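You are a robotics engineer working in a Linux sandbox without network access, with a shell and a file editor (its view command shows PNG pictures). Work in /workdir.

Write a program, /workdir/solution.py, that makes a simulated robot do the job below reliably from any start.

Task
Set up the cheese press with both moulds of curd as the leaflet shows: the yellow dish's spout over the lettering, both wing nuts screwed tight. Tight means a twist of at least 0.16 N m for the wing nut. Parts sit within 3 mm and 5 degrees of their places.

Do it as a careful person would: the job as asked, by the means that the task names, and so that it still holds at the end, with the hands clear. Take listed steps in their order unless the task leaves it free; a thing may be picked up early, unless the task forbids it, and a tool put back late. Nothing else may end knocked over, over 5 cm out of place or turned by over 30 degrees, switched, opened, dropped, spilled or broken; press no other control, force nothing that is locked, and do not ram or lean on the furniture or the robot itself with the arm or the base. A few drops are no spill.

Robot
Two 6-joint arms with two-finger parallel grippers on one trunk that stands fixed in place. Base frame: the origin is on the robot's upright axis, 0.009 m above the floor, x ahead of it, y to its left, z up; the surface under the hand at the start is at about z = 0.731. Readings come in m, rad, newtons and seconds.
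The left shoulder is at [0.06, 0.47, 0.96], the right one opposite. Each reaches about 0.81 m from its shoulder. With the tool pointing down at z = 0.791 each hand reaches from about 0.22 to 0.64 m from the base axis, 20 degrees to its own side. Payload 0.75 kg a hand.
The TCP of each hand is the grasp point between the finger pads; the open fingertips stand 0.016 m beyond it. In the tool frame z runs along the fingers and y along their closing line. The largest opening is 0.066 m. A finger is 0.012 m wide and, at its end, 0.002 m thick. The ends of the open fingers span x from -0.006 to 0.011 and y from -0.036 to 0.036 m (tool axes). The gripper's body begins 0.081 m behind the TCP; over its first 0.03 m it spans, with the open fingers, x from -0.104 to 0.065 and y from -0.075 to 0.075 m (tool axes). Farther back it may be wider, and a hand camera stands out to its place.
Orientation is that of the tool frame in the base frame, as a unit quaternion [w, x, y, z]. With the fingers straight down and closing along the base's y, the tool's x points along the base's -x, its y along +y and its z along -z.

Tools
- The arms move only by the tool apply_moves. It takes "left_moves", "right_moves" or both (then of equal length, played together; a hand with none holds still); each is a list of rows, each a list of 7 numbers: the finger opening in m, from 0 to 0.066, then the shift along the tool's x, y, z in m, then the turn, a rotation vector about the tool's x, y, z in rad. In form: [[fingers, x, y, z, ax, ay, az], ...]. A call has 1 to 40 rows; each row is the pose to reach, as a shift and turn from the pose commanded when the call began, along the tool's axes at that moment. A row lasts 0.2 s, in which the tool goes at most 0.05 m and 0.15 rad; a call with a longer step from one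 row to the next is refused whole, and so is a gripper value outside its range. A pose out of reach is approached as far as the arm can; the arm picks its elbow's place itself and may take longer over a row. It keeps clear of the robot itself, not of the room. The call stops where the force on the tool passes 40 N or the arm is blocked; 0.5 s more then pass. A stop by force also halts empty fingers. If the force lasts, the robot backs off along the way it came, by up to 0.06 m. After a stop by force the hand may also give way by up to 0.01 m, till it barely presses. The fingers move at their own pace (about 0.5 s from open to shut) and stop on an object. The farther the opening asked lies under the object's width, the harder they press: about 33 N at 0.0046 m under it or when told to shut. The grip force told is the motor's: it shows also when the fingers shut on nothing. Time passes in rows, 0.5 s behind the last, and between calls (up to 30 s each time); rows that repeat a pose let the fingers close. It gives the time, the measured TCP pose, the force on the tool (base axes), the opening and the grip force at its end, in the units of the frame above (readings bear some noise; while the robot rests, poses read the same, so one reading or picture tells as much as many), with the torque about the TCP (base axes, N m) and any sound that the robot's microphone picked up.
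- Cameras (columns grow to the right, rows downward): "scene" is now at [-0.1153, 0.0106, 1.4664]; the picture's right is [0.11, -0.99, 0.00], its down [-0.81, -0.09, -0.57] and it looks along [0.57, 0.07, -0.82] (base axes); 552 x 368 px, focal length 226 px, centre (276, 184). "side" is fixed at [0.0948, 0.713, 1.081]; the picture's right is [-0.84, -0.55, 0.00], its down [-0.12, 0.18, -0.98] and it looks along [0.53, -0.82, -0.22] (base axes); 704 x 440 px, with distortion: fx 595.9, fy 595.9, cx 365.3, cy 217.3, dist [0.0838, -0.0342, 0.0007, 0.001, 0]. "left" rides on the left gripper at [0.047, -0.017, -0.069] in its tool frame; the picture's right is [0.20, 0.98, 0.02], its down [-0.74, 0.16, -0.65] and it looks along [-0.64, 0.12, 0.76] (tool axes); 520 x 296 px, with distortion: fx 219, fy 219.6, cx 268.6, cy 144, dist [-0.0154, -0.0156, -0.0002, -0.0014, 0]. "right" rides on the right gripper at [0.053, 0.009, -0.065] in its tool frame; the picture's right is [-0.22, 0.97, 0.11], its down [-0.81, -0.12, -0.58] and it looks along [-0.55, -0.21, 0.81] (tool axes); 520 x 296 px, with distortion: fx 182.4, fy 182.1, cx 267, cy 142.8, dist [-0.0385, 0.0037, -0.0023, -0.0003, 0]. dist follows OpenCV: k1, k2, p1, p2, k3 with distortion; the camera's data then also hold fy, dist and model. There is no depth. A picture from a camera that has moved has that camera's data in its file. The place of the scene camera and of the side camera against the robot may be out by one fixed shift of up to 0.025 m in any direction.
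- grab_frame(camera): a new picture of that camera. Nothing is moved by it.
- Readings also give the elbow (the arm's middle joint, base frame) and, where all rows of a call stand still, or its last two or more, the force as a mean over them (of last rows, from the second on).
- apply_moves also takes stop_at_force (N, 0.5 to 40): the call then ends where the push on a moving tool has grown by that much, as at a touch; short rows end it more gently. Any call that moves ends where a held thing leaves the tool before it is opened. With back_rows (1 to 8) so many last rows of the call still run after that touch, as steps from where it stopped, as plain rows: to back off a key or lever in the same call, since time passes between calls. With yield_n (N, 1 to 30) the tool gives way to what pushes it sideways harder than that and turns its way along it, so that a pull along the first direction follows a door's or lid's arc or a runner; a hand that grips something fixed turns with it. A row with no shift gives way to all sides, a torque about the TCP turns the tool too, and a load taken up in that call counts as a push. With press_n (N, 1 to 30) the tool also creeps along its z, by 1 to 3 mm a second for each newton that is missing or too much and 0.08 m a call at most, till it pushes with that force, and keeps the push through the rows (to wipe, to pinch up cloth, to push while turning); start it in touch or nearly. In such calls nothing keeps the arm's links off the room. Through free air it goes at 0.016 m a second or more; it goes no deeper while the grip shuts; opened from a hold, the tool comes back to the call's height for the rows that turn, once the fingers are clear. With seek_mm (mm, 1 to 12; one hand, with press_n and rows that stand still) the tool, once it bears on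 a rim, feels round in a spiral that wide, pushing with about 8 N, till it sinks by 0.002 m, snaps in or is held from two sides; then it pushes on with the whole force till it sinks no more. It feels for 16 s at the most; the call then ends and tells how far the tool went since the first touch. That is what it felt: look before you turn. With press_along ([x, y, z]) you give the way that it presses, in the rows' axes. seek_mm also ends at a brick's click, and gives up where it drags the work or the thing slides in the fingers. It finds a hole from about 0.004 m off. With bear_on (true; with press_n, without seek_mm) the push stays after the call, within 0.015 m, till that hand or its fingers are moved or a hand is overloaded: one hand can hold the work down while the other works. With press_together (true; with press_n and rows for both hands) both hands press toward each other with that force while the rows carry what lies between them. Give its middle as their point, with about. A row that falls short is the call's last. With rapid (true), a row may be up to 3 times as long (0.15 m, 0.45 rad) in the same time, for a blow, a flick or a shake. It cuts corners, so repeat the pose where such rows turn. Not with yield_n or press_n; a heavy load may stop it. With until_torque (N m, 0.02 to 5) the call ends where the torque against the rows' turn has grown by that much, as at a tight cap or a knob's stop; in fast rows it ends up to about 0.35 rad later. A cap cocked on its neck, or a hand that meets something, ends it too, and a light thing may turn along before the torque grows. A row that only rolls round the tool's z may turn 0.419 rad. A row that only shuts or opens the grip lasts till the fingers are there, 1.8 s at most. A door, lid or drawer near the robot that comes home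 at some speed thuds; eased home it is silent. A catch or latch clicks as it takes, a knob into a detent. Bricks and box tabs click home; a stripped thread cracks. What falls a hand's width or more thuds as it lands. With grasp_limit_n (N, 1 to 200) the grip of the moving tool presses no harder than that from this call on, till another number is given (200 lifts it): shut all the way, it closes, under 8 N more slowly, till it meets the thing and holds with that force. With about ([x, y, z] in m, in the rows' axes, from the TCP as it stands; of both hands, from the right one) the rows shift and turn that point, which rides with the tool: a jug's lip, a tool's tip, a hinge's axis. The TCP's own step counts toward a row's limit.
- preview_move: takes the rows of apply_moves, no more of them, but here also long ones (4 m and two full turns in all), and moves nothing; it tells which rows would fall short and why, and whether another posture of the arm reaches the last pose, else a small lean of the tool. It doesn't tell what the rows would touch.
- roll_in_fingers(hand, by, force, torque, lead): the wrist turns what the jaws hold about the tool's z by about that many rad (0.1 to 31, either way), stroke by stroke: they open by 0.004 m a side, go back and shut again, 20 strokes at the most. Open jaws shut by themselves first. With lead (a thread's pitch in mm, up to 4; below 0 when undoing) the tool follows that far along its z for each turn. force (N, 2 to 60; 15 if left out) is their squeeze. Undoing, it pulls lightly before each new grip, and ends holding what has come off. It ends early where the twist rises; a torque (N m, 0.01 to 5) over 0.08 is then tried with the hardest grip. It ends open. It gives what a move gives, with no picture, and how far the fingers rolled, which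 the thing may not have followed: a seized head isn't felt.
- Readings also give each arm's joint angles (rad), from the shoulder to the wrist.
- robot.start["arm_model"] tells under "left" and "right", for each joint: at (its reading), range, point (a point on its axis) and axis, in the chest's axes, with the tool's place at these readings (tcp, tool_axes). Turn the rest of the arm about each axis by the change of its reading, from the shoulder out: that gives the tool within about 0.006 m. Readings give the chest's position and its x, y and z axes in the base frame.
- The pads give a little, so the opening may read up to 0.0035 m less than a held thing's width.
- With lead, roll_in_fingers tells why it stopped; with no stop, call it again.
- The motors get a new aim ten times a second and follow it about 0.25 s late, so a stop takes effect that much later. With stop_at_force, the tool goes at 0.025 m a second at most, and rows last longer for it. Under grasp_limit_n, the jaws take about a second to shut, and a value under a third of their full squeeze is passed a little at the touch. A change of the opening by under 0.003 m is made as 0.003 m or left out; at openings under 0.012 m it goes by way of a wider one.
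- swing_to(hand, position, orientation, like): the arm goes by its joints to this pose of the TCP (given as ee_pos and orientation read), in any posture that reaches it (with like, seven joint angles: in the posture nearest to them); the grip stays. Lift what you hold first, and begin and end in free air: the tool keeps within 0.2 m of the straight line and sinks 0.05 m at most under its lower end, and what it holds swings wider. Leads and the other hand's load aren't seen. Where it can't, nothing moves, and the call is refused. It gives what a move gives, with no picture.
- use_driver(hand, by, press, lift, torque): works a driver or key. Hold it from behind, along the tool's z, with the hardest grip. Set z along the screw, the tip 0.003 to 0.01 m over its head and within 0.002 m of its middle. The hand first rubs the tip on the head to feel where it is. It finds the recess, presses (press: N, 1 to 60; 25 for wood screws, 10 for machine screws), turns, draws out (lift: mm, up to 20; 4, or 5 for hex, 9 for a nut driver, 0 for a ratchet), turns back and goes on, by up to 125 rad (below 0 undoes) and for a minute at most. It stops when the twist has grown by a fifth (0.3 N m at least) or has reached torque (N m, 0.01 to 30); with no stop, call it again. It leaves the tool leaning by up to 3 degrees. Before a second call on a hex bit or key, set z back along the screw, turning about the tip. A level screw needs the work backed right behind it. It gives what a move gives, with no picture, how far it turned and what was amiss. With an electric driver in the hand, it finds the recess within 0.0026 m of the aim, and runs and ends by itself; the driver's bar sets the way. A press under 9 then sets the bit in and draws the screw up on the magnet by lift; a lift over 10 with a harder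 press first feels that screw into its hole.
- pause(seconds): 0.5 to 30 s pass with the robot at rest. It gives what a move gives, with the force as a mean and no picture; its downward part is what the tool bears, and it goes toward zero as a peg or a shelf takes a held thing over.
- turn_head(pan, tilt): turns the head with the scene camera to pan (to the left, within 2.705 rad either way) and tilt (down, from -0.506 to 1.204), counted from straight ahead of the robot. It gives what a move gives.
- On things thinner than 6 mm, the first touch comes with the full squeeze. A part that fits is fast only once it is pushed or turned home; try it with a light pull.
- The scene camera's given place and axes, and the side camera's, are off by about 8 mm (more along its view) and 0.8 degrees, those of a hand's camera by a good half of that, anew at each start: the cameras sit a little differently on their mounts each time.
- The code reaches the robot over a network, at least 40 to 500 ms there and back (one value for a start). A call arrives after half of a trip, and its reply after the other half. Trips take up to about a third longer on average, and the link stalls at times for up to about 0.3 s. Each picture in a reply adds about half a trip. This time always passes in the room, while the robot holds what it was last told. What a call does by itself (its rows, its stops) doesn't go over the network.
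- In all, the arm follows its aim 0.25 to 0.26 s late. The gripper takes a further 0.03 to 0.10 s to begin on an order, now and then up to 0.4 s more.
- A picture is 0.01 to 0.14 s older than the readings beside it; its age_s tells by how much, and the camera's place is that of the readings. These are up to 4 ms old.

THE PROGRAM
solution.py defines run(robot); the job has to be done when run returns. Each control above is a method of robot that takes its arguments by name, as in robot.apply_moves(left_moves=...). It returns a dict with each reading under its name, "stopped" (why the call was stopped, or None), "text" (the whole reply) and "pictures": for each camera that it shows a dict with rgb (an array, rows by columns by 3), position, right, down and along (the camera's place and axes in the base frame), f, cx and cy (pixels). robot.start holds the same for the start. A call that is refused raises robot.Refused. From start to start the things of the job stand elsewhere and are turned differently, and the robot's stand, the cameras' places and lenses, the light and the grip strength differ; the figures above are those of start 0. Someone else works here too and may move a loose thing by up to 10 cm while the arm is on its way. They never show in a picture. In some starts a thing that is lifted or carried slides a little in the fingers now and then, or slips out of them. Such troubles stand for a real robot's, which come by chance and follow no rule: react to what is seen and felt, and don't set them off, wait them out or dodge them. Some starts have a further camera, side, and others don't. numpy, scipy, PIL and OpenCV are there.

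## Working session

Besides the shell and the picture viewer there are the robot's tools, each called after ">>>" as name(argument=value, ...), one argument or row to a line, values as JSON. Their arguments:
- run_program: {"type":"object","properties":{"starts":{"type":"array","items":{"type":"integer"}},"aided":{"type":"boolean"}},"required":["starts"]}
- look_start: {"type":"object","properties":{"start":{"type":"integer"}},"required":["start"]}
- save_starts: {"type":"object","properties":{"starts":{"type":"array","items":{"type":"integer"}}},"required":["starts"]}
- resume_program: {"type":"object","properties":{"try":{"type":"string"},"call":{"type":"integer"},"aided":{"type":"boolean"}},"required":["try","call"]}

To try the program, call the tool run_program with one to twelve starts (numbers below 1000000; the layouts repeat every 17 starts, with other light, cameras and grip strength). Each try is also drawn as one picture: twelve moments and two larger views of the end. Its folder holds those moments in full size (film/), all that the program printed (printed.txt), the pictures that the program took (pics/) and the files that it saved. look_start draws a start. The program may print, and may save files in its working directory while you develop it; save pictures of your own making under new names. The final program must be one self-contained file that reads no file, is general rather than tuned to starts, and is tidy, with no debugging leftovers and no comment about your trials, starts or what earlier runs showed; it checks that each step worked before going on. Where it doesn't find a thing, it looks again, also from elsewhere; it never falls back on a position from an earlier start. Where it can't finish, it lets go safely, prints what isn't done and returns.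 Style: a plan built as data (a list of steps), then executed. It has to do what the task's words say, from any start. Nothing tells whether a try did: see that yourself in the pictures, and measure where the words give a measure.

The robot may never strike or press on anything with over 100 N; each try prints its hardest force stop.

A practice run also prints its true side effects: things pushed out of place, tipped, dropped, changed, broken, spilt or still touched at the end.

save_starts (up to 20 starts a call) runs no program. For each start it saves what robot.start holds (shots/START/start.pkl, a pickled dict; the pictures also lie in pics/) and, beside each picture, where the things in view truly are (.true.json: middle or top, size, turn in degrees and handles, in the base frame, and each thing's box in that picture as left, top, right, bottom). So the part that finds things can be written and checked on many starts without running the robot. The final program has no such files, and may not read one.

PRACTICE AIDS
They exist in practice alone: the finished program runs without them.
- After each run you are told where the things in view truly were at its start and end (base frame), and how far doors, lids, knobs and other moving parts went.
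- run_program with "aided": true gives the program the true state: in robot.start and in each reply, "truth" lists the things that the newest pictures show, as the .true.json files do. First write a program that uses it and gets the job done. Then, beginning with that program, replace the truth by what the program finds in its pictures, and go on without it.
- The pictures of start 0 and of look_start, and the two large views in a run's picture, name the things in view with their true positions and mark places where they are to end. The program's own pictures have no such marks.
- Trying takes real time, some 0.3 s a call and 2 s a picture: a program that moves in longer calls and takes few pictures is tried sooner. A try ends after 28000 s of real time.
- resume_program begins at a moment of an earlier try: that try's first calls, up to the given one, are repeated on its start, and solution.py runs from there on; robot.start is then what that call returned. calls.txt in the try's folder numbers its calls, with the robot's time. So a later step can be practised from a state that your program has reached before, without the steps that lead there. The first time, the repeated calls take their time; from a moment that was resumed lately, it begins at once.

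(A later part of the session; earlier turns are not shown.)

```bash
cd /workdir && cat src/40_arm.py src/60_handling.py src/70_job.py
```

```text
# ----------------------------------------------------------------------- arms

class Machine:
    """The robot, with its newest readings."""

    def __init__(self, robot):
        self.robot, self.readings = robot, dict(robot.start)
        self.pictures = {}    # those taken since the last move

    def call(self, control, **arguments):
        try:
            reply = getattr(self.robot, control)(**arguments)
        except self.robot.Refused as refusal:
            raise Setback(f"{control} was refused: {refusal}") from refusal
        self.readings.update(reply)
        self.pictures = {**self.pictures, **reply["pictures"]} if control == "grab_frame" else {}
        return reply

    def picture(self, camera):
        if camera not in self.pictures:
            self.call("grab_frame", camera=camera)
        return self.pictures[camera]


class Arm:
    """Moves one soft arm to true poses, leading each joint by its friction and sag."""

    FRICTION = np.array([2, 13, 8, 3, 4, 4]) * 1e-3
    SAG = np.array([0, 41, 21, 30, 30, 0]) * 1e-3
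    load = hold = None    # the part in the fingers, and its pose in the tool's axes

    def __init__(self, machine, side):
        self.machine, self.side, self.linkage = machine, side, Linkage(side)
        self.command = self.stance().reading
        self.opening = OPEN
        self.friction, self.trim = self.FRICTION, np.zeros(6)

    def read(self, name):
        return np.array(self.machine.readings[f"{self.side}_{name}"])

    def stance(self):
        R = Rotation.from_quat(np.roll(self.read("orientation"), -1)).as_matrix()
        return Stance(self.linkage, np.delete(self.read("joint angles"), 2) * self.linkage.signs,
                      pose(R, self.read("ee_pos")), float(self.read("grip_width")))

    @property
    def T(self):
        return self.stance().T

    @property
    def q(self):
        stance = self.stance()
        exact = self.linkage.solve(stance.T)
        return exact if np.abs(exact - stance.q).max() < 0.05 else stance.q

    def balls(self):
        stance = self.stance()
        return np.r_[stance.balls(), carried(stance.T, hand_balls(stance.width)[::5])]

    def joints(self, T):
        q = self.linkage.solve(T)
        if np.min(leeway(q)) < 0:
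            raise Setback(f"out of the {self.side} arm's reach")
        return q

    def led(self, q, sense):
        """The pose to command for joints that are to arrive from these directions."""
        axes, points, tool = self.linkage.chain(q)
        lever = (np.cross((points[3] + tool[:3, 3]) / 2 - points, UP) * axes).sum(1)
        aim = q + sense * self.friction + lever * self.SAG + self.trim
        return self.linkage.read_pose(aim)

    def play(self, commands, **options):
        for first in range(0, len(commands), 40):
            batch = commands[first:first + 40]
            rows = [[float(self.opening), *twist(np.eye(4), inv(self.command) @ T).tolist()]
                    for T in batch]
            reply = self.machine.call("apply_moves", **{f"{self.side}_moves": rows}, **options)
            self.command = batch[-1]
            if self.load:
                self.load.T = self.T @ self.hold
            if reply["stopped"]:
                self.steady()
                raise Stopped(f"the {self.side} arm was stopped: {reply['stopped']}")

    def follow(self, path, free=True, **options):
        """Pass through joint readings, one a row. In free air the miss trims later leads."""
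        commands, sense = [self.command], 0
        for before, q in zip([self.q, *path], path):
            sense = np.clip(sense + (q - before) / 1.2e-3, -1, 1)
            commands += line(commands[-1], self.led(q, sense), 0.048, 0.145)
        self.play(commands[1:] + commands[-1:], **options)
        miss = path[-1] - self.q
        worst = np.abs(miss).max()
        if free:
            change = 0.25 * miss / max(1, worst / 0.02)
            self.trim = np.clip(self.trim + change, -0.02, 0.02)
            self.friction = np.clip(self.friction + change * sense, 0, 2 * self.FRICTION)
        if worst > (0.03 if free else 0.1):
            self.steady()

    def glide(self, end, step=0.015, free=True):
        """Go to a pose along a straight line."""
        self.follow(self.joints(np.array(line(self.T, end, step, min(0.11, 12 * step)))), free)

    def travel(self, route):
        """Go from each of these joint readings to the next by the joints' straight way, easing in."""
        path = []
        for start, end in zip(route, route[1:]):
            tools = [self.linkage.read_pose(q) for q in np.linspace(start, end, 11)]
            steps = np.array([twist(*pair) for pair in zip(tools, tools[1:])])
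            rows = 10 * max(norm(steps[:, :3]).max() / 0.028, norm(steps[:, 3:]).max() / 0.11)
            rows = max(rows, np.abs(end - start)[:3].max() / 0.08)
            path += list(np.linspace(start, end, int(np.ceil(rows)) + 1)[1:])
        path = path or route[-1:]
        self.follow([route[0] + share * (path[0] - route[0]) for share in (0.15, 0.45)] + path)

    def reach(self, T, tolerance=1.5 * MM):
        for step in (0.008, 0.004, 0.004):
            self.glide(T, step)
            if norm(twist(self.T, T)[:3]) < tolerance:
                break

    def rise(self, distance, way=UP):
        """Go up along a straight line, as much of this distance as the arm reaches."""
        path = self.linkage.solve(np.array(line(self.T, shifted(self.T, distance * way), 0.007, 1)))
        usable = np.logical_and.accumulate(leeway(path) > -0.05)
        if usable.any():
            self.follow(path[usable])

    def feel_down(self, end, step, sway=0.0):
        """Sink straight onto a pose while the wrist sways the tool about, to find a way in."""
        over = shifted(end, (self.T[2, 3] - end[2, 3]) * UP)
        path = self.joints(np.array(line(over, end, step, 1)))
        rows = np.arange(len(path))[::-1, None]
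        path[:, 3:] += sway / HAND * np.sin(rows * (1.15, 0.8, 0.5)) * np.minimum(rows / 4, 1)
        self.follow(path, free=False)

    def swing(self, q):
        """Go by the robot's own path, which also makes its commanded pose known."""
        T = self.led(q, np.sign(q - self.q))
        self.machine.call("swing_to", hand=self.side, position=T[:3, 3].tolist(),
                          orientation=np.roll(Rotation.from_matrix(T[:3, :3]).as_quat(), 1).tolist(),
                          like=np.insert(q * self.linkage.signs, 2, 0).tolist())
        self.command = T

    def steady(self):
        """Make the commanded pose known again after a move that was stopped or fell short."""
        self.command = self.stance().reading
        with suppress(Setback):
            self.swing(self.q)

    def grip(self, opening, sink=0.0):
        self.opening = np.clip(opening, 0, OPEN)
        self.play([shifted(self.led(self.q, 0), -sink * UP)] * 2)
        return self.stance().width
# ------------------------------------------------------------------- handling

# Where each kind belongs, in millimetres of the kind that guides it: distance from the middle,
# height at rest, height at which the guide begins, and the heights under which all of its foot
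# is seen when it has entered and when it rests.
SEATS = {
    "dish": ("base", 0, DECK, RAIL_TOP, 39, 37.8),
    "mould": ("dish", RING_X, DISH_FLOOR, RING_TOP, 8.3, 8),
    "follower": ("mould", 0, CURD_TOP, MOULD_TOP, 67, 58),
    "beam": ("base", 0, DECK + DISH_FLOOR + CURD_TOP + FOLLOWER_TOP, STUD_TOP, 172, 144.5),
    "nut": ("base", STUD_X, STUD_TOP - 5, STUD_TOP, 172.6, 172.6),
}
# How a part may have moved in the fingers: degrees about their closing line, millimetres down.
SLIPS = [(0, 5), (10, 0), (-10, 0), (0, 10), (22, 3), (-22, 3), (42, 1), (-42, 1)]


class Seat:
    """One place on the press; side is -1 on the left, 1 on the right and 0 in the middle."""

    def __init__(self, scene, kind, side):
        guide, x, self.rest, self.entry, self.entered, self.rested = SEATS[kind]
        self.guide = scene.seated.get((guide, side)) or scene.seated[guide, 0]
        self.kind, self.x = kind, side * x
        self.rise = max(HOVER, (self.entry - self.rest + 20) * MM)

    def point(self, height):
        return self.guide.spot(self.x, 0, height)

    def goals(self):
        turns = np.arange(0, 180, 15) * DEG if self.kind == "nut" else [0]
        return [pose(righted(self.guide.T) @ rz(turn), self.point(self.rest)) for turn in turns]

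    def turn(self, part):
        """How far the part has yet to turn about the upright."""
        period = KEYED.get(self.kind)
        return wrap(heading(self.guide.T) - heading(part.T), period) if period else 0.0

    def pose(self, part, height):
        return pose(rz(self.turn(part)) @ righted(part.T), self.point(height))

    def miss(self, part):
        return norm((part.at - self.point(self.rest))[:2]) + 0.1 * abs(self.turn(part))

    def height(self, part):
        return self.guide.local(part.world(part.shape.foot))[:, 2].max() / MM

    def holds(self, part):
        play = self.rested - self.rest + 2.5
        return self.rest - 6 < self.height(part) < self.rested and self.miss(part) < play * MM

    def settle(self, part):
        """Take the height and level of a seated part from its seat."""
        relative = inv(self.guide.T) @ part.T
        place = np.array([self.x, 0, self.rest]) * MM * part.gauge.scale
        place[:2] += np.clip(relative[:2, 3] - place[:2], -1.2 * MM, 1.2 * MM)
        part.T = self.guide.T @ pose(righted(relative), place)


class Hands:
    """Takes parts up and puts them in their seats."""

    def __init__(self, eyes):
        self.eyes, self.scene, self.arms = eyes, eyes.scene, eyes.arms
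        self.planner = Planner(self.scene, self.arms)

    def go(self, arm, q):
        if np.abs(arm.q - q).max() > 0.03:
            arm.travel(self.planner.route(arm, q))

    def park(self, arm):
        self.go(arm, station(arm, *PARK))

    def park_both(self):
        with suppress(Setback):
            self.park(self.arms[1])
        for arm in self.arms:
            self.park(arm)

    def look_at(self, arm, target, distances, cost):
        arm.opening = OPEN
        self.go(arm, self.planner.viewpoint(arm, target, distances, cost))
        return self.eyes.view(arm)

    def observe(self, arm, part, seat):
        """Bring the other hand's camera to where this one works; give the arms that see it."""
        helper, target = self.planner.other(arm), seat.point(seat.entry + 8)
        if part.kind == "beam":
            target = max((seat.guide.spot(x, 0, seat.entry) for x in (-STUD_X, STUD_X)),
                         key=lambda stud: stud @ arm.T[:3, 0])
        with suppress(Setback):
            self.look_at(helper, target, (0.13, 0.17, 0.22, 0.3),
                         self.eyes.doubt(arm, helper, part, seat.guide))
            return [arm, helper]
        return [arm]

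    def pick(self, part, move):
        arm, relative = move.arm, inv(part.T) @ move.tool
        self.park(self.planner.other(arm))
        arm.opening = move.grasp.opening
        self.go(arm, arm.joints(shifted(move.tool, HOVER * move.lead)))
        for height in (0.55 * HOVER, 0):
            before = part.T
            if self.eyes.locate([arm], part, RESTING) < 0.4:
                part.T = before
                self.scene.lose(part)
                raise Setback(f"the {part.kind} is no longer where it was")
            if norm(part.at - before[:3, 3]) > 0.01:
                raise Setback(f"the {part.kind} has shifted")
            arm.reach(shifted(part.T @ relative, height * move.lead))
        wedge = abs(relative[2, 1]) * (part.kind == "beam")    # slanting pads would ride up
        width = arm.grip(0, sink=0.025 * wedge)
        if width < MM or not -7 * MM < width - move.grasp.width < 9 * MM:
            raise Setback(f"the fingers missed the {part.kind}")
        arm.load, arm.hold = part, inv(arm.T) @ part.T
        arm.rise(HOVER, self.planner.way_out(arm))
        self.check_hold([arm])

    def check_hold(self, watchers):
        """See how the first arm's load sits in the fingers, where it may have slid or swung."""
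        arm = watchers[0]
        part, tool = arm.load, arm.T
        pad, closing, across = apply(tool, PAD), tool[:3, 1], part.T[:3, 1]
        rolls = [np.eye(3)]
        if part.kind == "beam":    # it tends to turn its faces square to the pads
            rolls.append(rot(0.7 * np.cross(across, closing) * (across @ closing)))
        guesses = [shifted(turned(part.T, rot(closing * angle * DEG) @ roll, pad), -slide * MM * UP)
                   for angle, slide in SLIPS for roll in rolls]
        slack = np.maximum(GRIPPED, spread(0.08 * norm(pad - part.middle), 0))
        if self.eyes.locate(watchers, part, slack, guesses) < 0.3:
            part.T = tool @ arm.hold
            raise Setback(f"cannot see the {part.kind} in the fingers")
        arm.hold = inv(tool) @ part.T

    def watch(self, watchers):
        """Place the first arm's load against the press."""
        part = watchers[0].load
        if self.eyes.inspect(watchers, part) < (0.8 if part.kind == "beam" else 0.5):
            self.check_hold(watchers)
            self.eyes.inspect(watchers, part)

    def check_curd(self, watchers, part):
        """Notice a mould that was found again upside down, which its outline hardly shows."""
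        if part.kind == "mould" and part.kind in self.scene.last_seen:
            views, curd = [self.eyes.view(arm) for arm in watchers], Part("curd", part.T, part.gauge)
            if extent(views, curd, [part]) > 20 and likeness(views, [curd], [part]) < 0.22:
                part.T = part.flipped(part.T[:3, 0])
                watchers[0].hold = inv(watchers[0].T) @ part.T
                raise Setback("the mould is upside down")

    def carry(self, arm, goals, rise):
        """Bring the load over the easiest of these poses, and give that pose."""
        grasp = Grasp(inv(arm.hold), arm.stance().width)
        _, tool = self.planner.hold(arm, grasp, arm.load, goals, rise, RESERVE)
        if tool is None:
            raise Setback(f"the {arm.load.kind} sits too awkwardly in the fingers")
        goal = tool @ arm.hold
        self.go(arm, arm.joints(shifted(tool, rise * UP)))
        self.check_hold([arm])
        return goal

    def release(self, arm, rise):
        arm.load = None
        arm.grip(arm.stance().width + 0.014)
        arm.rise(rise)

    def set_down(self, arm, spots):
        spot = self.carry(arm, spots, HOVER)
        arm.feel_down(shifted(spot, -2 * MM * UP) @ inv(arm.hold), 3 * MM)
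        self.release(arm, HOVER)

    def enter(self, watchers, seat, sway):
        """Line the load up over its seat and ease it in; tell whether it has entered."""
        arm, part = watchers[0], watchers[0].load
        for _ in range(3):
            arm.reach(seat.pose(part, seat.entry + 5) @ inv(arm.hold), 2 * MM)
            self.watch(watchers)
            if seat.miss(part) < 2.5 * MM:
                break
        arm.feel_down(seat.pose(part, seat.entry - 8) @ inv(arm.hold), 0.5 * MM, sway)
        self.watch(watchers)
        return seat.height(part) < seat.entered

    def slide_home(self, watchers, seat):
        """Lower the load along its guide; where it binds, ease it back and level it."""
        arm, part = watchers[0], watchers[0].load
        for sway in np.array([0.5, 1, 1.5, 1, 2]) * MM:
            arm.feel_down(seat.pose(part, seat.rest - 3) @ inv(arm.hold), 1.5 * MM, sway)
            self.watch(watchers)
            if seat.height(part) < seat.rested + 1:
                return
            arm.glide(seat.pose(part, seat.height(part) + 2) @ inv(arm.hold), 2 * MM, free=False)

    def insert(self, arm, seat):
        part = arm.load
        self.carry(arm, seat.goals(), seat.rise)
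        arm.glide(seat.pose(part, seat.entry + 14) @ inv(arm.hold), 0.005)
        watchers = self.observe(arm, part, seat)
        for sway in np.array([1, 1.5, 2.2] * 2) * MM:
            self.watch(watchers)
            self.check_curd(watchers, part)
            if tilt(part.T) > 20 * DEG:
                raise Setback(f"the {part.kind} has turned in the fingers")
            if self.enter(watchers, seat, sway):
                break
            arm.glide(shifted(arm.T, 0.012 * UP), 0.004)
        else:
            raise Setback(f"the {part.kind} does not go in")
        if seat.entry - seat.rest > 8:
            self.slide_home(watchers, seat)
        self.release(arm, HOVER)
        self.check_seat(watchers, part, seat)

    def check_seat(self, watchers, part, seat):
        """Accept a part that is seen in its seat, or that looks no worse when placed there."""
        seen, found = self.eyes.inspect(watchers, part), part.T
        if seen < 0.35 or not seat.holds(part):
            part.T = seat.pose(part, seat.rest)
            if self.eyes.inspect(watchers, part) < max(seen - 0.01, 0.35) or not seat.holds(part):
                part.T = found
                self.eyes.locate(watchers, part, GRIPPED)
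                raise Setback(f"the {part.kind} does not sit right")
        self.check_curd(watchers, part)
        seat.settle(part)

    def fit(self, kind, side):
        """Move a loose part of this kind to its seat, by way of a resting place if need be."""
        scene, seat = self.scene, Seat(self.scene, kind, side)
        if not scene.loose(kind):
            raise Setback(f"cannot find a {kind}")
        part = max(scene.loose(kind), key=lambda part: (
            seat.miss(part) < 0.04, side * scene.base.local(part.at)[0]))
        for _ in range(4):
            move = self.planner.transfer(part, seat.goals(), seat.rise)
            self.pick(part, move)
            if move.stopover is None:
                self.insert(move.arm, seat)
                scene.seated[kind, side] = part
                self.planner.tried.clear()
                return
            self.set_down(move.arm, [move.stopover])
        raise Setback(f"found no good grasp on the {kind}")

    def set_aside(self, arm):
        arm.rise(HOVER)
        with suppress(Setback):
            self.park(self.planner.other(arm))
        self.set_down(arm, self.planner.resting_places(arm.load))

    def lower(self, arm):
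        """Let the load down onto whatever is under it."""
        gap, tool = self.planner.clearance(arm), arm.T
        with suppress(Setback):
            while gap(arm.joints(shifted(tool, -3 * MM * UP))) > 0:
                tool = shifted(tool, -3 * MM * UP)
        with suppress(Setback):
            arm.glide(tool, 0.004, free=False)
        self.release(arm, HOVER)

    def recover(self):
        """Leave both hands empty and in free air after a setback."""
        for arm in self.arms:
            for put_away in (self.set_aside, self.set_aside, self.lower):
                with suppress(Setback):
                    if arm.load and arm.grip(0) < MM:
                        self.scene.lose(arm.load)
                        arm.load = None
                    if arm.load:
                        put_away(arm)
            with suppress(Setback):
                if arm.opening == 0:
                    self.release(arm, HOVER)
                elif self.planner.clearance(arm)(arm.q) < 0.01:
                    arm.rise(HOVER)
# ------------------------------------------------------------------------ job

ATTEMPTS = 12
LEFT, MIDDLE, RIGHT = -1, 0, 1


@dataclass(frozen=True)
class Step:
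    words: str
    action: str
    place: tuple = ()


def build_plan():
    def on_both_sides(words, action, kind):
        return [Step(words.format(name), action, (kind, side))
                for name, side in (("left", LEFT), ("right", RIGHT))]

    return [
        Step("find the press and its parts", "survey"),
        Step("put the dish on the base, spout over the lettering", "seat", ("dish", MIDDLE)),
        *on_both_sides("stand the {} mould in the dish", "seat", "mould"),
        *on_both_sides("put a follower on the {} curd", "seat", "follower"),
        Step("lower the beam over the studs", "seat", ("beam", MIDDLE)),
        *on_both_sides("put a wing nut on the {} stud", "seat", "nut"),
        *on_both_sides("screw the {} wing nut tight", "tighten", "nut"),
        Step("take the hands away", "withdraw"),
    ]


class Job:
    """Executes a plan; an action returns only after it has seen or felt that it worked."""

    def __init__(self, robot):
        machine = Machine(robot)
        self.eyes = Eyes(machine, [Arm(machine, side) for side in SIDES])
        self.hands = self.searcher = None
        self.done, self.failures = set(), Counter()
        self.setbacks = 0    # since the last step that worked

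    def survey(self):
        if self.hands is None:
            views = self.eyes.survey(pan=-0.1 + 0.25 * np.sin(2 * self.setbacks))
            self.hands = Hands(self.eyes)
            self.searcher = Searcher(self.hands)
            self.searcher.read_lettering(views)

    def seat(self, kind, side):
        self.searcher.take_stock(thorough=self.setbacks > 0)
        self.hands.fit(kind, side)

    def tighten(self, kind, side):
        self.searcher.take_stock(thorough=self.setbacks > 0)
        Spanner(self.hands, self.hands.scene.seated[kind, side]).tighten()

    def withdraw(self):
        self.hands.park_both()

    def pending(self, plan):
        return [step for step in plan if step not in self.done
                or step.place and step.place not in self.hands.scene.seated]

    def attempt(self, step):
        try:
            getattr(self, step.action)(*step.place)
        except (Setback, ValueError, cv2.error) as setback:
            print(f"Could not {step.words}: {setback}.")
            self.failures[step] += 1
            self.setbacks += 1
            if self.hands:
                self.hands.recover()
        else:
            self.done.add(step)
            self.setbacks = 0

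    def execute(self, plan):
        while (steps := self.pending(plan)) and self.failures[steps[0]] < ATTEMPTS:
            self.attempt(steps[0])
        if steps and self.hands:
            with suppress(Setback):
                self.withdraw()
        return steps


def run(robot):
    undone = Job(robot).execute(build_plan())
    if undone:
        print("Not done:", "; ".join(step.words for step in undone))
    else:
        print("The press is set up and both wing nuts are tight.")
```

```bash
cd /workdir && cat src/35_swarm.py src/50_eyes.py src/65_screwing.py
```

```text
class Swarm:
    """Finds a part at any turn, also on or against other things.

    Many poses are strewn over an area. Each climbs by itself to where the part's outline
    agrees best with those edges in the pictures that the known things do not explain.
    """

    CELL = 4 * MM
    UNSEEN = 0.1    # the agreement granted to an edge that a picture does not cover

    def __init__(self, scene, views, kind, place, reach):
        self.scene, self.part = scene, Part(kind, np.eye(4), scene.gauge)
        self.views = [view.unexplained(scene.things, scene.leaflet) for view in views]
        self.random = np.random.default_rng(len(views))
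        self.radius = norm(self.part.shape.points - self.part.shape.middle).max()
        self.place, self.reach = np.r_[place[:2], scene.board.at[2] + 0.02], reach
        box = [*around(place, reach + self.radius), (scene.table - 0.012, scene.table + 0.23)]
        self.cells = np.stack(np.meshgrid(*(np.arange(*span, self.CELL) for span in box),
                                          indexing="ij"), -1)
        self.room = scene.room(self.cells.reshape(-1, 3), self.radius).astype(np.float32)

    def softened(self, view, blur):
        """The view's edge field, blurred by about this length at the middle of the area."""
        sigma = max(0.4, blur * view.f / max(0.15, norm(self.place - view.at)))
        field = cv2.GaussianBlur(view.field * view.clear[..., None], (0, 0), sigma)
        field /= np.maximum(norm(field), 1 / np.hypot(1, 0.6 * sigma))[..., None]
        return np.where(view.clear[..., None], np.pad(field, ((0, 0), (0, 0), (0, 1))),
                        np.float32([0, 0, self.UNSEEN]))

    def hover(self, middles, turns):
        """How far each pose stays from all that is known; negative if inside something."""
        shape = self.part.shape
        points = self.part.world(shape.points - shape.middle)[::len(shape.points) // 50]
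        index = (turns @ points.T + (middles - self.cells[0, 0, 0])[..., None]) / self.CELL + 0.5
        index = np.ravel_multi_index(index.astype(int).swapaxes(0, 1), self.cells.shape[:3], "clip")
        return self.room[index].min(1)

    def agreement(self, view, field, middles, turns):
        eyes = np.einsum("ni,nij->nj", view.at - middles, turns)
        axes = np.float32(view.T[:3, :3].T @ turns * self.part.gauge.scale)
        points, tangents = np.split((axes @ self.part.shape.aspects(eyes)).swapaxes(0, 1), 2, -1)
        x, y, z = points + np.float32((middles - view.at) @ view.T[:3, :3]).T[..., None]
        x, y = x / np.maximum(z, 1e-3), y / np.maximum(z, 1e-3)
        dx, dy = tangents[0] - x * tangents[2], tangents[1] - y * tangents[2]
        f, cx, cy = map(float, (view.f, *view.centre))
        a, b, unseen = cv2.split(cv2.remap(field, f * x + cx, f * y + cy, cv2.INTER_LINEAR,
                                           borderValue=(0, 0, self.UNSEEN)))
        return (unseen + (a * (dy * dy - dx * dx) - 2 * b * dx * dy) / (dx * dx + dy * dy + 1e-12)).mean(1)

    def scores(self, fields, middles, turns):
        scores = -25 * np.maximum(np.abs(self.hover(middles, turns)) - 0.005, 0)
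        for batch in np.array_split(np.arange(len(scores)), len(scores) // 1000 + 1):
            scores[batch] += np.mean([self.agreement(view, field, middles[batch], turns[batch])
                                      for view, field in zip(self.views, fields)], 0)
        return scores

    def seeds(self, fields, count):
        """The better of many random poses near a support, half of them turned as for a rest."""
        cells = self.cells.reshape(-1, 3)
        near = ((self.room > 0) & (self.room < min(self.radius, 0.04)) & (cells[:, 0] > PLATFORM[0])
                & (np.abs(cells - self.place)[:, :2].max(1) < self.reach))
        rests = [turn for turn, _, _ in RESTS[self.part.kind] + TOPPLED[self.part.kind]]
        angles = self.random.uniform(0, 360, (count, 3))
        angles[::2, 0], angles[::2, 1] = 0, self.random.choice(rests, count // 2)
        turns = Rotation.from_euler("zxz", angles, degrees=True).as_matrix()
        middles = self.random.normal(self.random.choice(cells[near], count), self.CELL / 2)
        middles[:, 2] -= self.hover(middles, turns)
        kept = np.argsort(-self.scores(fields, middles, turns))[:count // 30]
        return middles[kept], turns[kept]

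    def climb(self):
        fields = [self.softened(view, 0.08 * self.radius) for view in self.views]
        middles, turns = map(np.concatenate, zip(*(self.seeds(fields, 20000) for _ in range(12))))
        for step in np.geomspace(0.22, 0.04, 5):
            fields = [self.softened(view, 0.3 * step * self.radius) for view in self.views]
            scores = self.scores(fields, middles, turns)
            for _ in range(20):
                sizes = self.random.uniform(0.2 * step, step, (len(scores), 1))
                shifts, spins = self.random.normal(0, sizes, (2, len(scores), 3))
                moved = middles + 0.6 * self.radius * shifts
                spun = Rotation.from_rotvec(spins).as_matrix() @ turns
                tried = self.scores(fields, moved, spun)
                won = tried > scores
                middles[won], turns[won], scores[won] = moved[won], spun[won], tried[won]
            kept = np.argsort(-scores)[:len(scores) // 2]
            middles, turns = middles[kept], turns[kept]
        while len(middles):
            yield self.part.posed(pose(turns[0], middles[0] - turns[0] @ self.part.middle))
            unlike = norm(middles - middles[0]) / self.radius + norm(turns[..., 2] - turns[0, :, 2]) / 2
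            middles, turns = middles[unlike > 0.4], turns[unlike > 0.4]

    def merit(self, part):
        """How well, and on how much of its outline, the pictures bear a part out."""
        known = self.scene.parts
        return (likeness(self.views, [part], known) * np.cbrt(extent(self.views, part, known))
                * self.scene.may_rest(part))

    def refined(self, parts):
        for part in parts:
            adjust(self.views, [part], [anchor(part, LOOSE)], (2.8, *FINE), self.scene.parts)
        return sorted(parts, key=self.merit, reverse=True)

    def guesses(self, hints=()):
        """Parts at the likeliest poses, best first; the best are also tried turned round."""
        parts = self.refined([*hints, *islice(self.climb(), 30)])
        return self.refined(parts + [part.posed(part.flipped(axis))
                                     for part in parts[:3] for axis in part.T[:3, :3].T])
# -------------------------------------------------------------------- looking

# Poses of the right hand about its shoulder, mirrored for the left one:
# distance, bearing, height, and the tool's lean, roll and lean aside.
PARK = (0.32, -25, 1.03, 0, 0, 0)
SURVEY = [(0.42, -5, 0.99, 0, 5, 0), (0.55, 3, 0.98, 10, 70, 0), (0.60, 24, 1.0, 25, 145, 0),
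          (0.50, 42, 1.0, 10, 60, -20), (0.34, 25, 0.99, 15, -25, 0), (0.53, 45, 1.0, 0, -45, 0),
          (0.62, 43, 1.0, 30, -135, 0), (0.48, -3, 1.0, 0, -155, 0), (0.48, 15, 0.99, 0, -80, 20)]


def station(arm, distance, bearing, height, lean, roll, aside):
    mirror = -SIDES[arm.side] * DEG
    point = arm.linkage.shoulder * [1, 1, 0] + rz(mirror * bearing) @ (distance, 0, height)
    return arm.joints(arm.linkage.reaching(point, lean * DEG, mirror * roll, mirror * aside))


def put_back(poses):
    for body, T in poses.items():
        body.T = T


class Eyes:
    """Takes pictures and keeps the scene up to date."""

    def __init__(self, machine, arms):
        self.machine, self.arms = machine, arms
        self.scene = self.head = None    # head is the survey's picture from the head
        self.blanks = {}    # per arm a view with nothing hidden but its own fingers

    def hide_arms(self, view, own=None, arms=None):
        for arm in arms or self.arms:
            stance = arm.stance()
            for slab in finger_slabs(stance.width):
                view.hide_hull(apply(stance.T, slab))
            if arm is not own:
                view.hide_balls(stance.balls())
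        return view

    def overview(self):
        view = View(self.machine.picture("scene"))
        if self.head is not None:
            view.T = self.head.T
        return self.hide_arms(view)

    def view(self, arm):
        view = HandView(self.machine.picture(arm.side), arm.stance())
        view.T = view.expected()
        return self.hide_arms(view, arm)

    def tour(self, arm):
        views = []
        for stop in SURVEY:
            arm.swing(station(arm, *stop))
            self.machine.call("pause", seconds=0.5)
            views.append(HandView(self.machine.picture(arm.side), arm.stance()))
        arm.swing(station(arm, *PARK))
        arm.linkage.mount = camera_mount(views)
        for view in views:
            view.T = view.expected()
            for slab in finger_slabs(view.stance.width):
                view.hide_hull(apply(view.stance.T, slab))
        self.blanks[arm] = views[0]
        return views

    def survey(self, pan):
        """Find the press and its parts, and calibrate the cameras and arms against them."""
        for arm in self.arms:
            arm.linkage.errors = np.zeros(Linkage.size)
            arm.follow(arm.q + np.linspace(0, 1, 5)[1:, None] * [0, -0.22, 0.1, 0, 0.1, 0])
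        for arm in self.arms:
            arm.swing(station(arm, *PARK))
        self.machine.call("turn_head", pan=pan, tilt=0.82)
        overview = self.overview()
        scene = Scene(*find_press(overview))
        views = []
        for arm in self.arms:
            views += self.tour(arm)
            scene.align(views[-len(SURVEY):])
        scene.calibrate(overview, views, COARSE)
        scene.board.T = slid([overview, *views], scene.board, scene.parts)
        scene.calibrate(overview, views, MEDIUM)
        if likeness(views, [scene.base]) < 0.4:
            raise Setback("cannot find the base of the press")
        scene.find_leaflet([overview])
        for kind in KINDS:
            scene.parts += filter(None, [scene.search(kind, [overview, *views], scene.area())])
        scene.calibrate(overview, views, FINE)
        self.scene, self.head = scene, overview
        return [overview, *views]

    def locate(self, arms, part, slack, guesses=()):
        """Fit one part to the hands' pictures, if need be from other poses; tell the likeness.

        Of the beam a hand sees too little, so the head helps.
        """
        long = part.kind == "beam"
        views = [self.view(arm) for arm in arms] + ([self.overview()] if long else [])
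        others = [other for other in self.scene.parts if other is not part]
        jolts = [shifted(part.T, rz(angle * DEG)[:, 0] * 5 * MM) for angle in range(0, 360, 60)]

        def starts():
            yield from (part.T, *guesses, *jolts)
            if long:
                yield slid(views, part, others)

        best = -1
        for T in starts():
            for blurs in (MEDIUM, COARSE) if long or best < CLEAR else ():
                guess = part.posed(T)
                adjust(views, [guess], [anchor(guess, slack)], blurs, others)
                score = likeness(views, [guess], others)
                if score > best + 0.03:
                    best, part.T = score, guess.T
        return best

    def inspect(self, arms, part):
        """Fit a part and the press to the hands' pictures, as the first hand places them."""
        scene, views = self.scene, [self.view(arm) for arm in arms]
        ties = [anchor(view, WAVERING) for view in views[1:]]
        before = {body: body.T for body in [*views, *scene.parts]}
        best, fitted = 0.3, None
        for blurs in (MEDIUM, (16, 12, *COARSE)):
            score = scene.fit_press(views, blurs, [part], ties) if best < 0.6 else 0
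            if score > best + 0.03:
                best, fitted = score, {body: body.T for body in before}
            put_back(before)
        if fitted is None:
            raise Setback("the press is no longer where it was")
        put_back(fitted)
        if arms[0].load is part:
            arms[0].hold = inv(arms[0].T) @ part.T
        return likeness(views, [part], scene.parts)

    def doubt(self, arm, helper, part, guide):
        """A function that tells how ill the helper's camera places a part against its guide."""
        prior = np.diag(spread(3 * MM, 0.01) ** -2)
        lever = (part.shape.foot ** 2).sum(1).mean()
        weights = np.r_[1, 1, 0.7, 0, 0, lever * (part.kind in KEYED)]

        def information(view):
            own, other = (view.information(thing, self.scene.parts, part.at) + prior
                          for thing in (part, guide))
            return own @ np.linalg.solve(own + other, other)

        def cost(camera):
            view = self.hide_arms(self.blanks[helper].moved(camera), arms=[arm])
            return 2 * np.log(weights @ np.diag(inv(known + information(view))))

        known = information(self.view(arm))
        return cost
# ------------------------------------------------------------------- screwing

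PITCH = 1.25 * MM
TIGHT = 0.2    # rise of the twist, in N m, at which a stroke ends
SPARE = 15 * DEG    # by how much the arc that the tool needs exceeds one stroke
# Places of the pads at a nut: millimetres out from the stud and up from the nut's foot.
WING_TIPS, ONE_WING, OVER_WINGS = np.array([(0, 16), (17, 15), (0, 36)])


def at_nut(nut, lean, angle, pinch):
    R = rz(angle) @ ry(lean) @ FINGERS_DOWN
    return pose(R, nut.at + rz(angle) @ (np.copysign(pinch[0], lean), 0, pinch[1]) * MM - R @ PAD)


class Spanner:
    """One arm that turns one nut about its stud, stroke by stroke, with a fixed lean.

    An upright tool makes half turns, holding the wings' tips. One that has to lean to
    reach the stud makes quarter turns, and pinches one wing on every other stroke.
    """

    def __init__(self, hands, nut):
        self.hands, self.eyes, self.scene, self.nut = hands, hands.eyes, hands.scene, nut
        cost, self.arm, self.lean, self.stroke, low = min(self.options(), key=lambda way: way[0])
        if cost >= NEVER:
            raise Setback("no arm can turn the nut")
        self.end, self.high = low + SPARE / 2, low + self.stroke + SPARE
        self.angle = self.home = None

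    def options(self):
        angles = np.arange(0, 360, 5) * DEG
        for arm, lean in product(self.hands.arms, np.arange(-55, 56, 5) * DEG):
            beyond = rz(arm.linkage.bearing(self.nut.at))[:, 0] * 8 * MM - 8 * MM * UP
            tools = np.array([shifted(at_nut(self.nut, lean, angle, WING_TIPS), beyond)
                              for angle in angles])
            costs = self.hands.planner.strain(arm, tools, 0.03)
            for index in np.flatnonzero(costs < NEVER):
                balls = np.r_[carried(tools[index], GRIPPER_BALLS),
                              link_balls(arm.linkage, arm.linkage.solve(tools[index]))]
                costs[index] += NEVER * (self.scene.gaps(balls).min() < 0.008)
            for stroke, toil in ((np.pi, 0), (np.pi / 2, 4)):
                count = round((stroke + SPARE) / angles[1]) + 1
                worst = np.max([np.roll(costs, -index) for index in range(count)], 0)
                yield worst.min() + toil, arm, lean, stroke, angles[worst.argmin()]

    def tool(self, angle, pinch):
        return at_nut(self.nut, self.lean, angle, pinch)

    def next_grip(self):
        """The angle and pinch from which the wings allow the longest stroke."""
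        across = heading(self.nut.T) + np.pi / 2
        angle = self.high - (self.high - across) % self.stroke
        return angle, WING_TIPS if abs(wrap(angle - across, np.pi)) < 0.1 else ONE_WING

    def hover(self):
        """Rise and turn back to where the next stroke begins."""
        angle, _ = self.next_grip()
        tools = line(self.arm.T, self.tool(self.angle, OVER_WINGS), 0.01, 0.1)
        tools += [self.tool(between, OVER_WINGS) for between in
                  np.linspace(self.angle, angle, int(abs(angle - self.angle) / 0.13) + 2)[1:]]
        self.arm.follow(self.arm.joints(np.array(tools)))
        self.angle = angle

    def look(self):
        """Find the nut and its wings; tell how far it stands over the beam."""
        nut, scene = self.nut, self.scene
        nut.T = before = pose(righted(nut.T), nut.at)
        guesses = [nut.T @ pose(rz(angle * DEG)) for angle in range(30, 180, 30)]
        seen, found = self.eyes.locate([self.arm], nut, ON_STUD, guesses), nut.T
        if seen < 0.4:
            nut.T = before
            if self.eyes.inspect([self.arm], nut) < 0.2:
                scene.lose(nut)
            raise Setback("lost sight of the nut")
        scene.move_press(shifted(scene.base.T, twist(before, found)[:3] * (1, 1, 0)))
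        nut.T = found
        self.eyes.inspect([self.arm], nut)
        return scene.seated["beam", 0].local(nut.at)[2] - BEAM_TOP * MM

    def approach(self):
        self.hands.park(self.hands.planner.other(self.arm))
        self.arm.opening, (self.angle, _) = OPEN, self.next_grip()
        self.hands.go(self.arm, self.arm.joints(self.tool(self.angle, OVER_WINGS)))
        gap = self.look()
        self.home = self.nut.at
        return gap

    def take(self):
        """Grip the wings; tell whether the fingers have met them."""
        angle, pinch = self.next_grip()
        if abs(angle - self.angle) > SPARE:
            self.hover()
        self.angle = angle
        self.arm.reach(self.tool(angle, pinch), 3.5 * MM)
        with suppress(Stopped):    # the pads may slip off as they shut
            return self.arm.grip(0) > MM
        return False

    def turn(self):
        """Make one stroke, easing the press back to its place.

        Tell whether the twist has ended the stroke or pried the fingers open.
        """
        arm, nut, start, by = self.arm, self.nut, self.arm.T, self.angle - self.end
        drift = np.clip(0.7 * (self.home - nut.at), -2.5 * MM, 2.5 * MM)
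        drift[2] = -PITCH * by / (2 * np.pi)
        tools = [shifted(turned(start, rz(-share * by), nut.at), share * drift)
                 for share in np.linspace(0, 1, int(by / 0.1) + 2)[1:]]
        width = arm.stance().width
        try:
            arm.follow(arm.joints(np.array(tools)), free=False, until_torque=TIGHT)
            resisted = arm.stance().width > width + 2.5 * MM
        except Stopped as stop:
            resisted = "torque" in str(stop)
        by = np.pi / 2 - wrap(heading(arm.T) - heading(start) + np.pi / 2)
        self.angle -= by
        nut.T = nut.T @ pose(rz(-by))
        return resisted

    def wings(self):
        return heading(self.nut.T) - heading(self.scene.base.T)

    def tighten(self):
        """Turn the nut till it is down on the beam and has withstood three strokes running."""
        down = max(6.5 * MM, self.approach() - 3.5 * MM)
        withstood = []    # for each such stroke, whether its twist was felt
        for _ in range(50):
            gripped, start, wings = self.take(), self.angle, self.wings()
            felt = gripped and self.turn()
            stroke = start - self.angle
            self.arm.grip(OPEN)
            self.hover()
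            gap = self.look()
            lag = abs(wrap(stroke + self.wings() - wings, np.pi))
            if stroke - lag > 25 * DEG:
                withstood.clear()
            if felt or lag > 15 * DEG:
                withstood.append(felt)
            if gap < down and len(withstood) >= 3 and any(withstood):
                return
        raise Setback("the nut does not get tight")
```

```bash
cd /workdir && grep -n "middle\|^SHAPES\|^class \|self.radius" src/10_shapes.py | head -30; grep -n "\.room(\|\.heights(\|clearance(" src/*.py exp/full.py exp/harness.py; cat exp/ed.py; cat exp/full.py exp/harness.py
```

```text
3:class Shape:
66:    def middle(self):
88:            points, tangents = self.edges(eye := self.middle + 0.3 * way)
91:            table[azimuth, polar] = np.r_[points[chosen] - self.middle, tangents[chosen]].T
95:        """For eyes at these offsets from the middle: columns of edge points in sight, then tangents."""
109:                middle = -rays[:, :2] @ origin[:2] / flat
110:                chord = middle ** 2 - (origin[:2] @ origin[:2] - half[0] ** 2) / flat
112:                enter, leave = np.maximum(enter, middle - chord), np.minimum(leave, middle + chord)
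187:SHAPES = {
204:class Gauge:
216:class Body:
232:class Part(Body):
238:    def middle(self):
239:        return self.world(self.shape.middle)
249:        return turned(self.T, rot(np.pi * axis), self.middle)
src/30_scene.py:312:        return np.minimum(self.gaps(balls, reach=reach), self.heights(balls))
src/30_scene.py:318:        return (self.room(points).min() < 0.01
src/30_scene.py:319:                and self.room(0.7 * points + 0.3 * part.middle).min() > -3 * MM
src/35_swarm.py:20:        self.room = scene.room(self.cells.reshape(-1, 3), self.radius).astype(np.float32)
src/45_planning.py:119:        graze = max(2 * MM - gap, -MM - self.scene.heights(hand).min())
src/45_planning.py:213:    def clearance(self, arm):
src/45_planning.py:223:            return min(self.scene.gaps(balls, arm.load).min(), self.scene.heights(balls).min(),
src/45_planning.py:230:        gap = self.clearance(arm)
src/45_planning.py:243:        gap, start, risks = self.clearance(arm), arm.q, {}
src/45_planning.py:291:        q, gap = arm.linkage.solve(cameras @ inv(arm.linkage.mount)), self.clearance(arm)
src/60_handling.py:251:        gap, tool = self.planner.clearance(arm), arm.T
src/60_handling.py:272:                elif self.planner.clearance(arm)(arm.q) < 0.01:
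def sub(p,*pairs):
    import glob
    p=glob.glob('/workdir/src/'+p+'*')[0] if p[0].isdigit() else p
    s=open(p).read()
    for a,b in zip(pairs[::2],pairs[1::2]):
        if isinstance(a,tuple): i=s.index(a[0]); a=s[i:s.index(a[1],i) if a[1] else None]
        assert a in s,(p,a); s=s.replace(a,b)
    open(p,'w').write(s)
def run(robot):
    J=begin(robot); trace()
    for a in J.eyes.arms if J else ():
        if np.abs(a.trim).max()>.015: a.trim=0*a.trim; a.steady()
    J=J or Job(REC); t0=time.time()
    att=Job.attempt
    def attempt(s,step):
        note(REC.n,'#### ',step.words,'clock',s.eyes.machine.readings['clock'],'cpu %.0f real %.0f'%(time.process_time(),time.time()-t0)); att(s,step); dump(s,f'state{REC.n}.pkl')
    Job.attempt=attempt
    rec=Hands.recover
    def recover(s):
        import traceback,sys; e=sys.exc_info()[1]; note(REC.n,'SETBACK',repr(e),[f'{f.name}:{f.lineno}' for f in traceback.extract_tb(e.__traceback__) if f.name!='f'][2:]); rec(s)
    Hands.recover=recover
    turn=Spanner.turn; look=Spanner.look
    def tturn(s):
        a=s.angle; w=s.arm.stance().width*1e3; r=turn(s); note(REC.n,'turn %s lean %.0f w %.1f by %.0f'%(s.arm.side,s.lean/DEG,w,(a-s.angle)/DEG),r); return r
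    def tlook(s):
        g=look(s); t=truth('nut'); b=truth('base') or truth('beam')
        if t and b: t=min(t,key=lambda t:norm(t[0]-s.nut.at)); note(REC.n,'gap %.1f'%(g*1e3),t[0],'rel %d'%((t[1]-b[0][1])%180))
        else: note(REC.n,'gap %.1f rel %d'%(g*1e3,(heading(s.nut.T)-heading(s.scene.base.T))/DEG%180))
        return g
    Spanner.turn=tturn; Spanner.look=tlook
    lose=Scene.lose
    Scene.lose=lambda s,p:(note(REC.n,'LOST',p.kind,p.at*1e3),lose(s,p))
    conf=Searcher.look_for
    def tconf(s,kind,o):
        n=len(s.scene.parts); conf(s,kind,o)
        for p in s.scene.parts[n:]: note(REC.n,'FOUND',p.kind,p.spot(*MID[p.kind])*1e3,round(tilt(p.T)/DEG),'press',s.scene.base.local(p.middle)*1e3)
    Searcher.look_for=tconf
    gs=Swarm.guesses
    def tgs(s,*a):
        r=gs(s,*a); k=s.part.kind; known=[p.spot(*MID[k]) for p in s.scene.parts if p.kind==k]; t=[t for t in truth(k) if all(norm(c-t[0])>.02 for c in known)]
        note(REC.n,'SEARCH',k,len(s.views),[(int(norm(p.spot(*MID[k])-t[0][0])*1e3) if t else None,round(tilt(p.T)/DEG),round(likeness(s.views[:3 if a else 9],[p],s.scene.parts),2)) for p in r[:1]],t)
        for i,v in enumerate(s.views[:3]): snap(v,r[:1],'s%d'%i)
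        return r
    Swarm.guesses=tgs
    if DROP:
        rng=np.random.default_rng(int(abs(REC.start['left_ee_pos'][0]+REC.start['left_force'][0])*1e5)+DROP); trav=Arm.travel; last=Counter()
        def travel(s,route):
            if s.load and s.load.kind in DROPS and last[s.load.kind]<=2*sum(k==s.load.kind for k,_ in J.hands.scene.seated)+(rng.random()<.4):
                last[s.load.kind]+=1; L=np.r_[0,np.cumsum(norm(np.diff(route,axis=0)*LEVERS))]; d=rng.uniform(.05,.9)*L[-1]
                trav(s,[*np.array(route)[L<d],np.array([np.interp(d,L,c) for c in np.array(route).T])]); note(REC.n,'DROP',s.load.kind,J.hands.scene.base.local(s.load.at)*1e3)
                with suppress(Setback): s.grip(s.stance().width+.012)
                raise Stopped('test drop')
            trav(s,route)
        Arm.travel=travel
    let=Scene.lettering
    def tlet(s,v): r=let(s,v); note(REC.n,'lettering %.2f'%r); return r
    Scene.lettering=tlet
    plan=[p for p in build_plan() if p.action not in os.environ.get('SKIP',SKIP)]
    print('undone',[p.words for p in J.execute(plan)][:1]); note(REC.n,'#### end cpu %.0f real %.0f'%(time.process_time(),time.time()-t0))
SKIP=''; DROP=0
import pickle,os,time
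np.set_printoptions(precision=1,suppress=True,linewidth=200,legacy='1.25')
NAMES={'whey dish':'dish','filled curd mould':'mould','wooden follower':'follower','press beam':'beam','wing nut':'nut','cheese press base':'base','press parts board':'board'}
MID=dict(dish=(0,-14.75,12),mould=(0,0,35),follower=(0,0,25),beam=(0,0,10),nut=(0,0,12),base=(0,0,87),board=(0,0,-2))
class Rec:
    def __init__(s,robot): s.r=robot; s.n=0; s.start=robot.start; s.Refused=robot.Refused; s.truth=robot.start.get('truth'); s.log=open('log.txt','w'); s.tape=open('tape.pkl','wb'); s.keep(s.start)
    def keep(s,r): pickle.dump((s.n,dict(r,pictures={c:{k:v for k,v in p.items() if k!='rgb'} for c,p in (r.get('pictures') or {}).items()})),s.tape); s.tape.flush()
    def __getattr__(s,name):
        def f(**k):
            s.n+=1; r=getattr(s.r,name)(**k); s.truth=r.get('truth',s.truth); s.keep(r)
            if name!='grab_frame':
                h=k.get('hand') or ('left' if 'left_moves' in k else 'right')
                print(s.n,name,h,{a:(len(b) if 'moves' in a else b) for a,b in k.items() if a not in('hand','like','orientation','position')},*[r.get(a) for a in('clock','stopped',h+'_ee_pos',h+'_force',h+'_moment',h+'_grip_width',h+'_grasp_force')],[l for l in r['text'].split('\n') if not l.startswith(('left','right','chest','head','clock'))],file=s.log,flush=True)
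            return r
        return f
class Pick(pickle.Pickler):
    def persistent_id(s,o):
        if isinstance(o,Rec): return 'robot'
        if (isinstance(o,type) or type(o).__name__=='function') and globals().get(o.__name__) is o and o.__module__==Rec.__module__: return o.__name__
        if isinstance(o,Shape): return ('shape',[k for k in SHAPES if SHAPES[k] is o][0])
class Unpick(pickle.Unpickler):
    def persistent_load(s,i): return REC if i=='robot' else SHAPES[i[1]] if isinstance(i,tuple) else globals()[i]
def dump(o,path):
    with open(path,'wb') as f: Pick(f).dump(o)
def checkpoint(state):
    dump(state,f'state{REC.n}.pkl'); print('checkpoint',REC.n)
def begin(robot):
    """returns the restored state when resuming, else None"""
    global REC; REC=Rec(robot)
    if robot.start.get('clock',1)>0:
        run,n=open('/workdir/tmp/resume.txt').read().split(); REC.n=int(n)
        return Unpick(open(f'/workdir/runs/{run}/state{n}.pkl','rb')).load()
def truth(kind): return [(t['centre'],t['yaw'],t['tilt']) for t in REC.truth or [] if NAMES.get(t['name'])==kind]
def draw(view,parts,z=2,gam=0.8):
    im=cv2.resize((255*(view.image/255)**gam).astype(np.uint8),None,fx=z,fy=z,interpolation=cv2.INTER_CUBIC)
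    for p in parts:
        L,uv,t,w=view.outline(p,parts)
        for u,tt in zip(uv,t):
            a=((u+.5)*z-.5)*16; cv2.line(im,tuple((a-tt*10).astype(int).tolist()),tuple((a+tt*10).astype(int).tolist()),(0,255,255),1,cv2.LINE_AA,4)
    return im
def snap(view,parts,name=''): cv2.imwrite(f'v{REC.n:04d}{name}.jpg',draw(view,parts)[...,::-1])
def trace():
    """print and snap what the eyes fit"""
    import builtins; F=open('trace.txt','w'); globals()['note']=print=lambda *a,**k:builtins.print(*a,file=F,flush=True)
    LAST=[]; old_view=Eyes.view
    def view(s,arm): v=old_view(s,arm); LAST.append(v); return v
    Eyes.view=view
    def tr(p):
        t=truth(p.kind); c=p.spot(*MID[p.kind])
        if not t: return 'no truth'
        t=min(t,key=lambda t:norm(t[0]-c)); b=truth('base'); o=f'err {(c-t[0])*1e3} tilt {tilt(p.T)/DEG:.1f}/{t[2]}'
        return o
    def wrapf(cls,name,after):
        old=getattr(cls,name)
        def f(s,*a,**k):
            r=old(s,*a,**k); after(s,r,*a,**k); return r
        setattr(cls,name,f)
    def loc(s,r,arms,part,*a,**k):
        arm=arms[0]
        if part.kind=='beam': snap(s.overview(),[part],'o')
        print(REC.n,'locate',part.kind,round(r,2),tr(part),'w %.1f'%(arm.stance().width*1e3),('pad',part.local(apply(arm.T,PAD))*1e3) if arm.load else '',flush=True); snap(LAST[-len(arms)],[part]); LAST.clear()
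    def ins(s,r,arms,part,*a,**k):
        b=s.scene.base; print(REC.n,'inspect',part.kind,round(r,2),b.local(part.at)*1e3,'%.1f'%(wrap(heading(part.T)-heading(b.T),np.pi)/DEG),tr(part),'| base',tr(b).split(' tilt')[0],flush=True)
        for i,v in enumerate(LAST[-len(arms):]): snap(v,list({part,*s.scene.seated.values()}),'ab'[i])
        LAST.clear()
    wrapf(Eyes,'locate',loc); wrapf(Eyes,'inspect',ins)
    wrapf(Planner,'transfer',lambda s,t,part,*a:print(REC.n,'== transfer',part.kind,t.arm.side,'pad',apply(t.grasp.T,PAD)*1e3,'lean %.0f cant %.0f cost %.1f'%(180-tilt(t.tool)/DEG,np.arcsin(t.tool[2,1])/DEG,t.cost),'' if t.stopover is None else t.stopover[:3,3]*1e3,flush=True))
```

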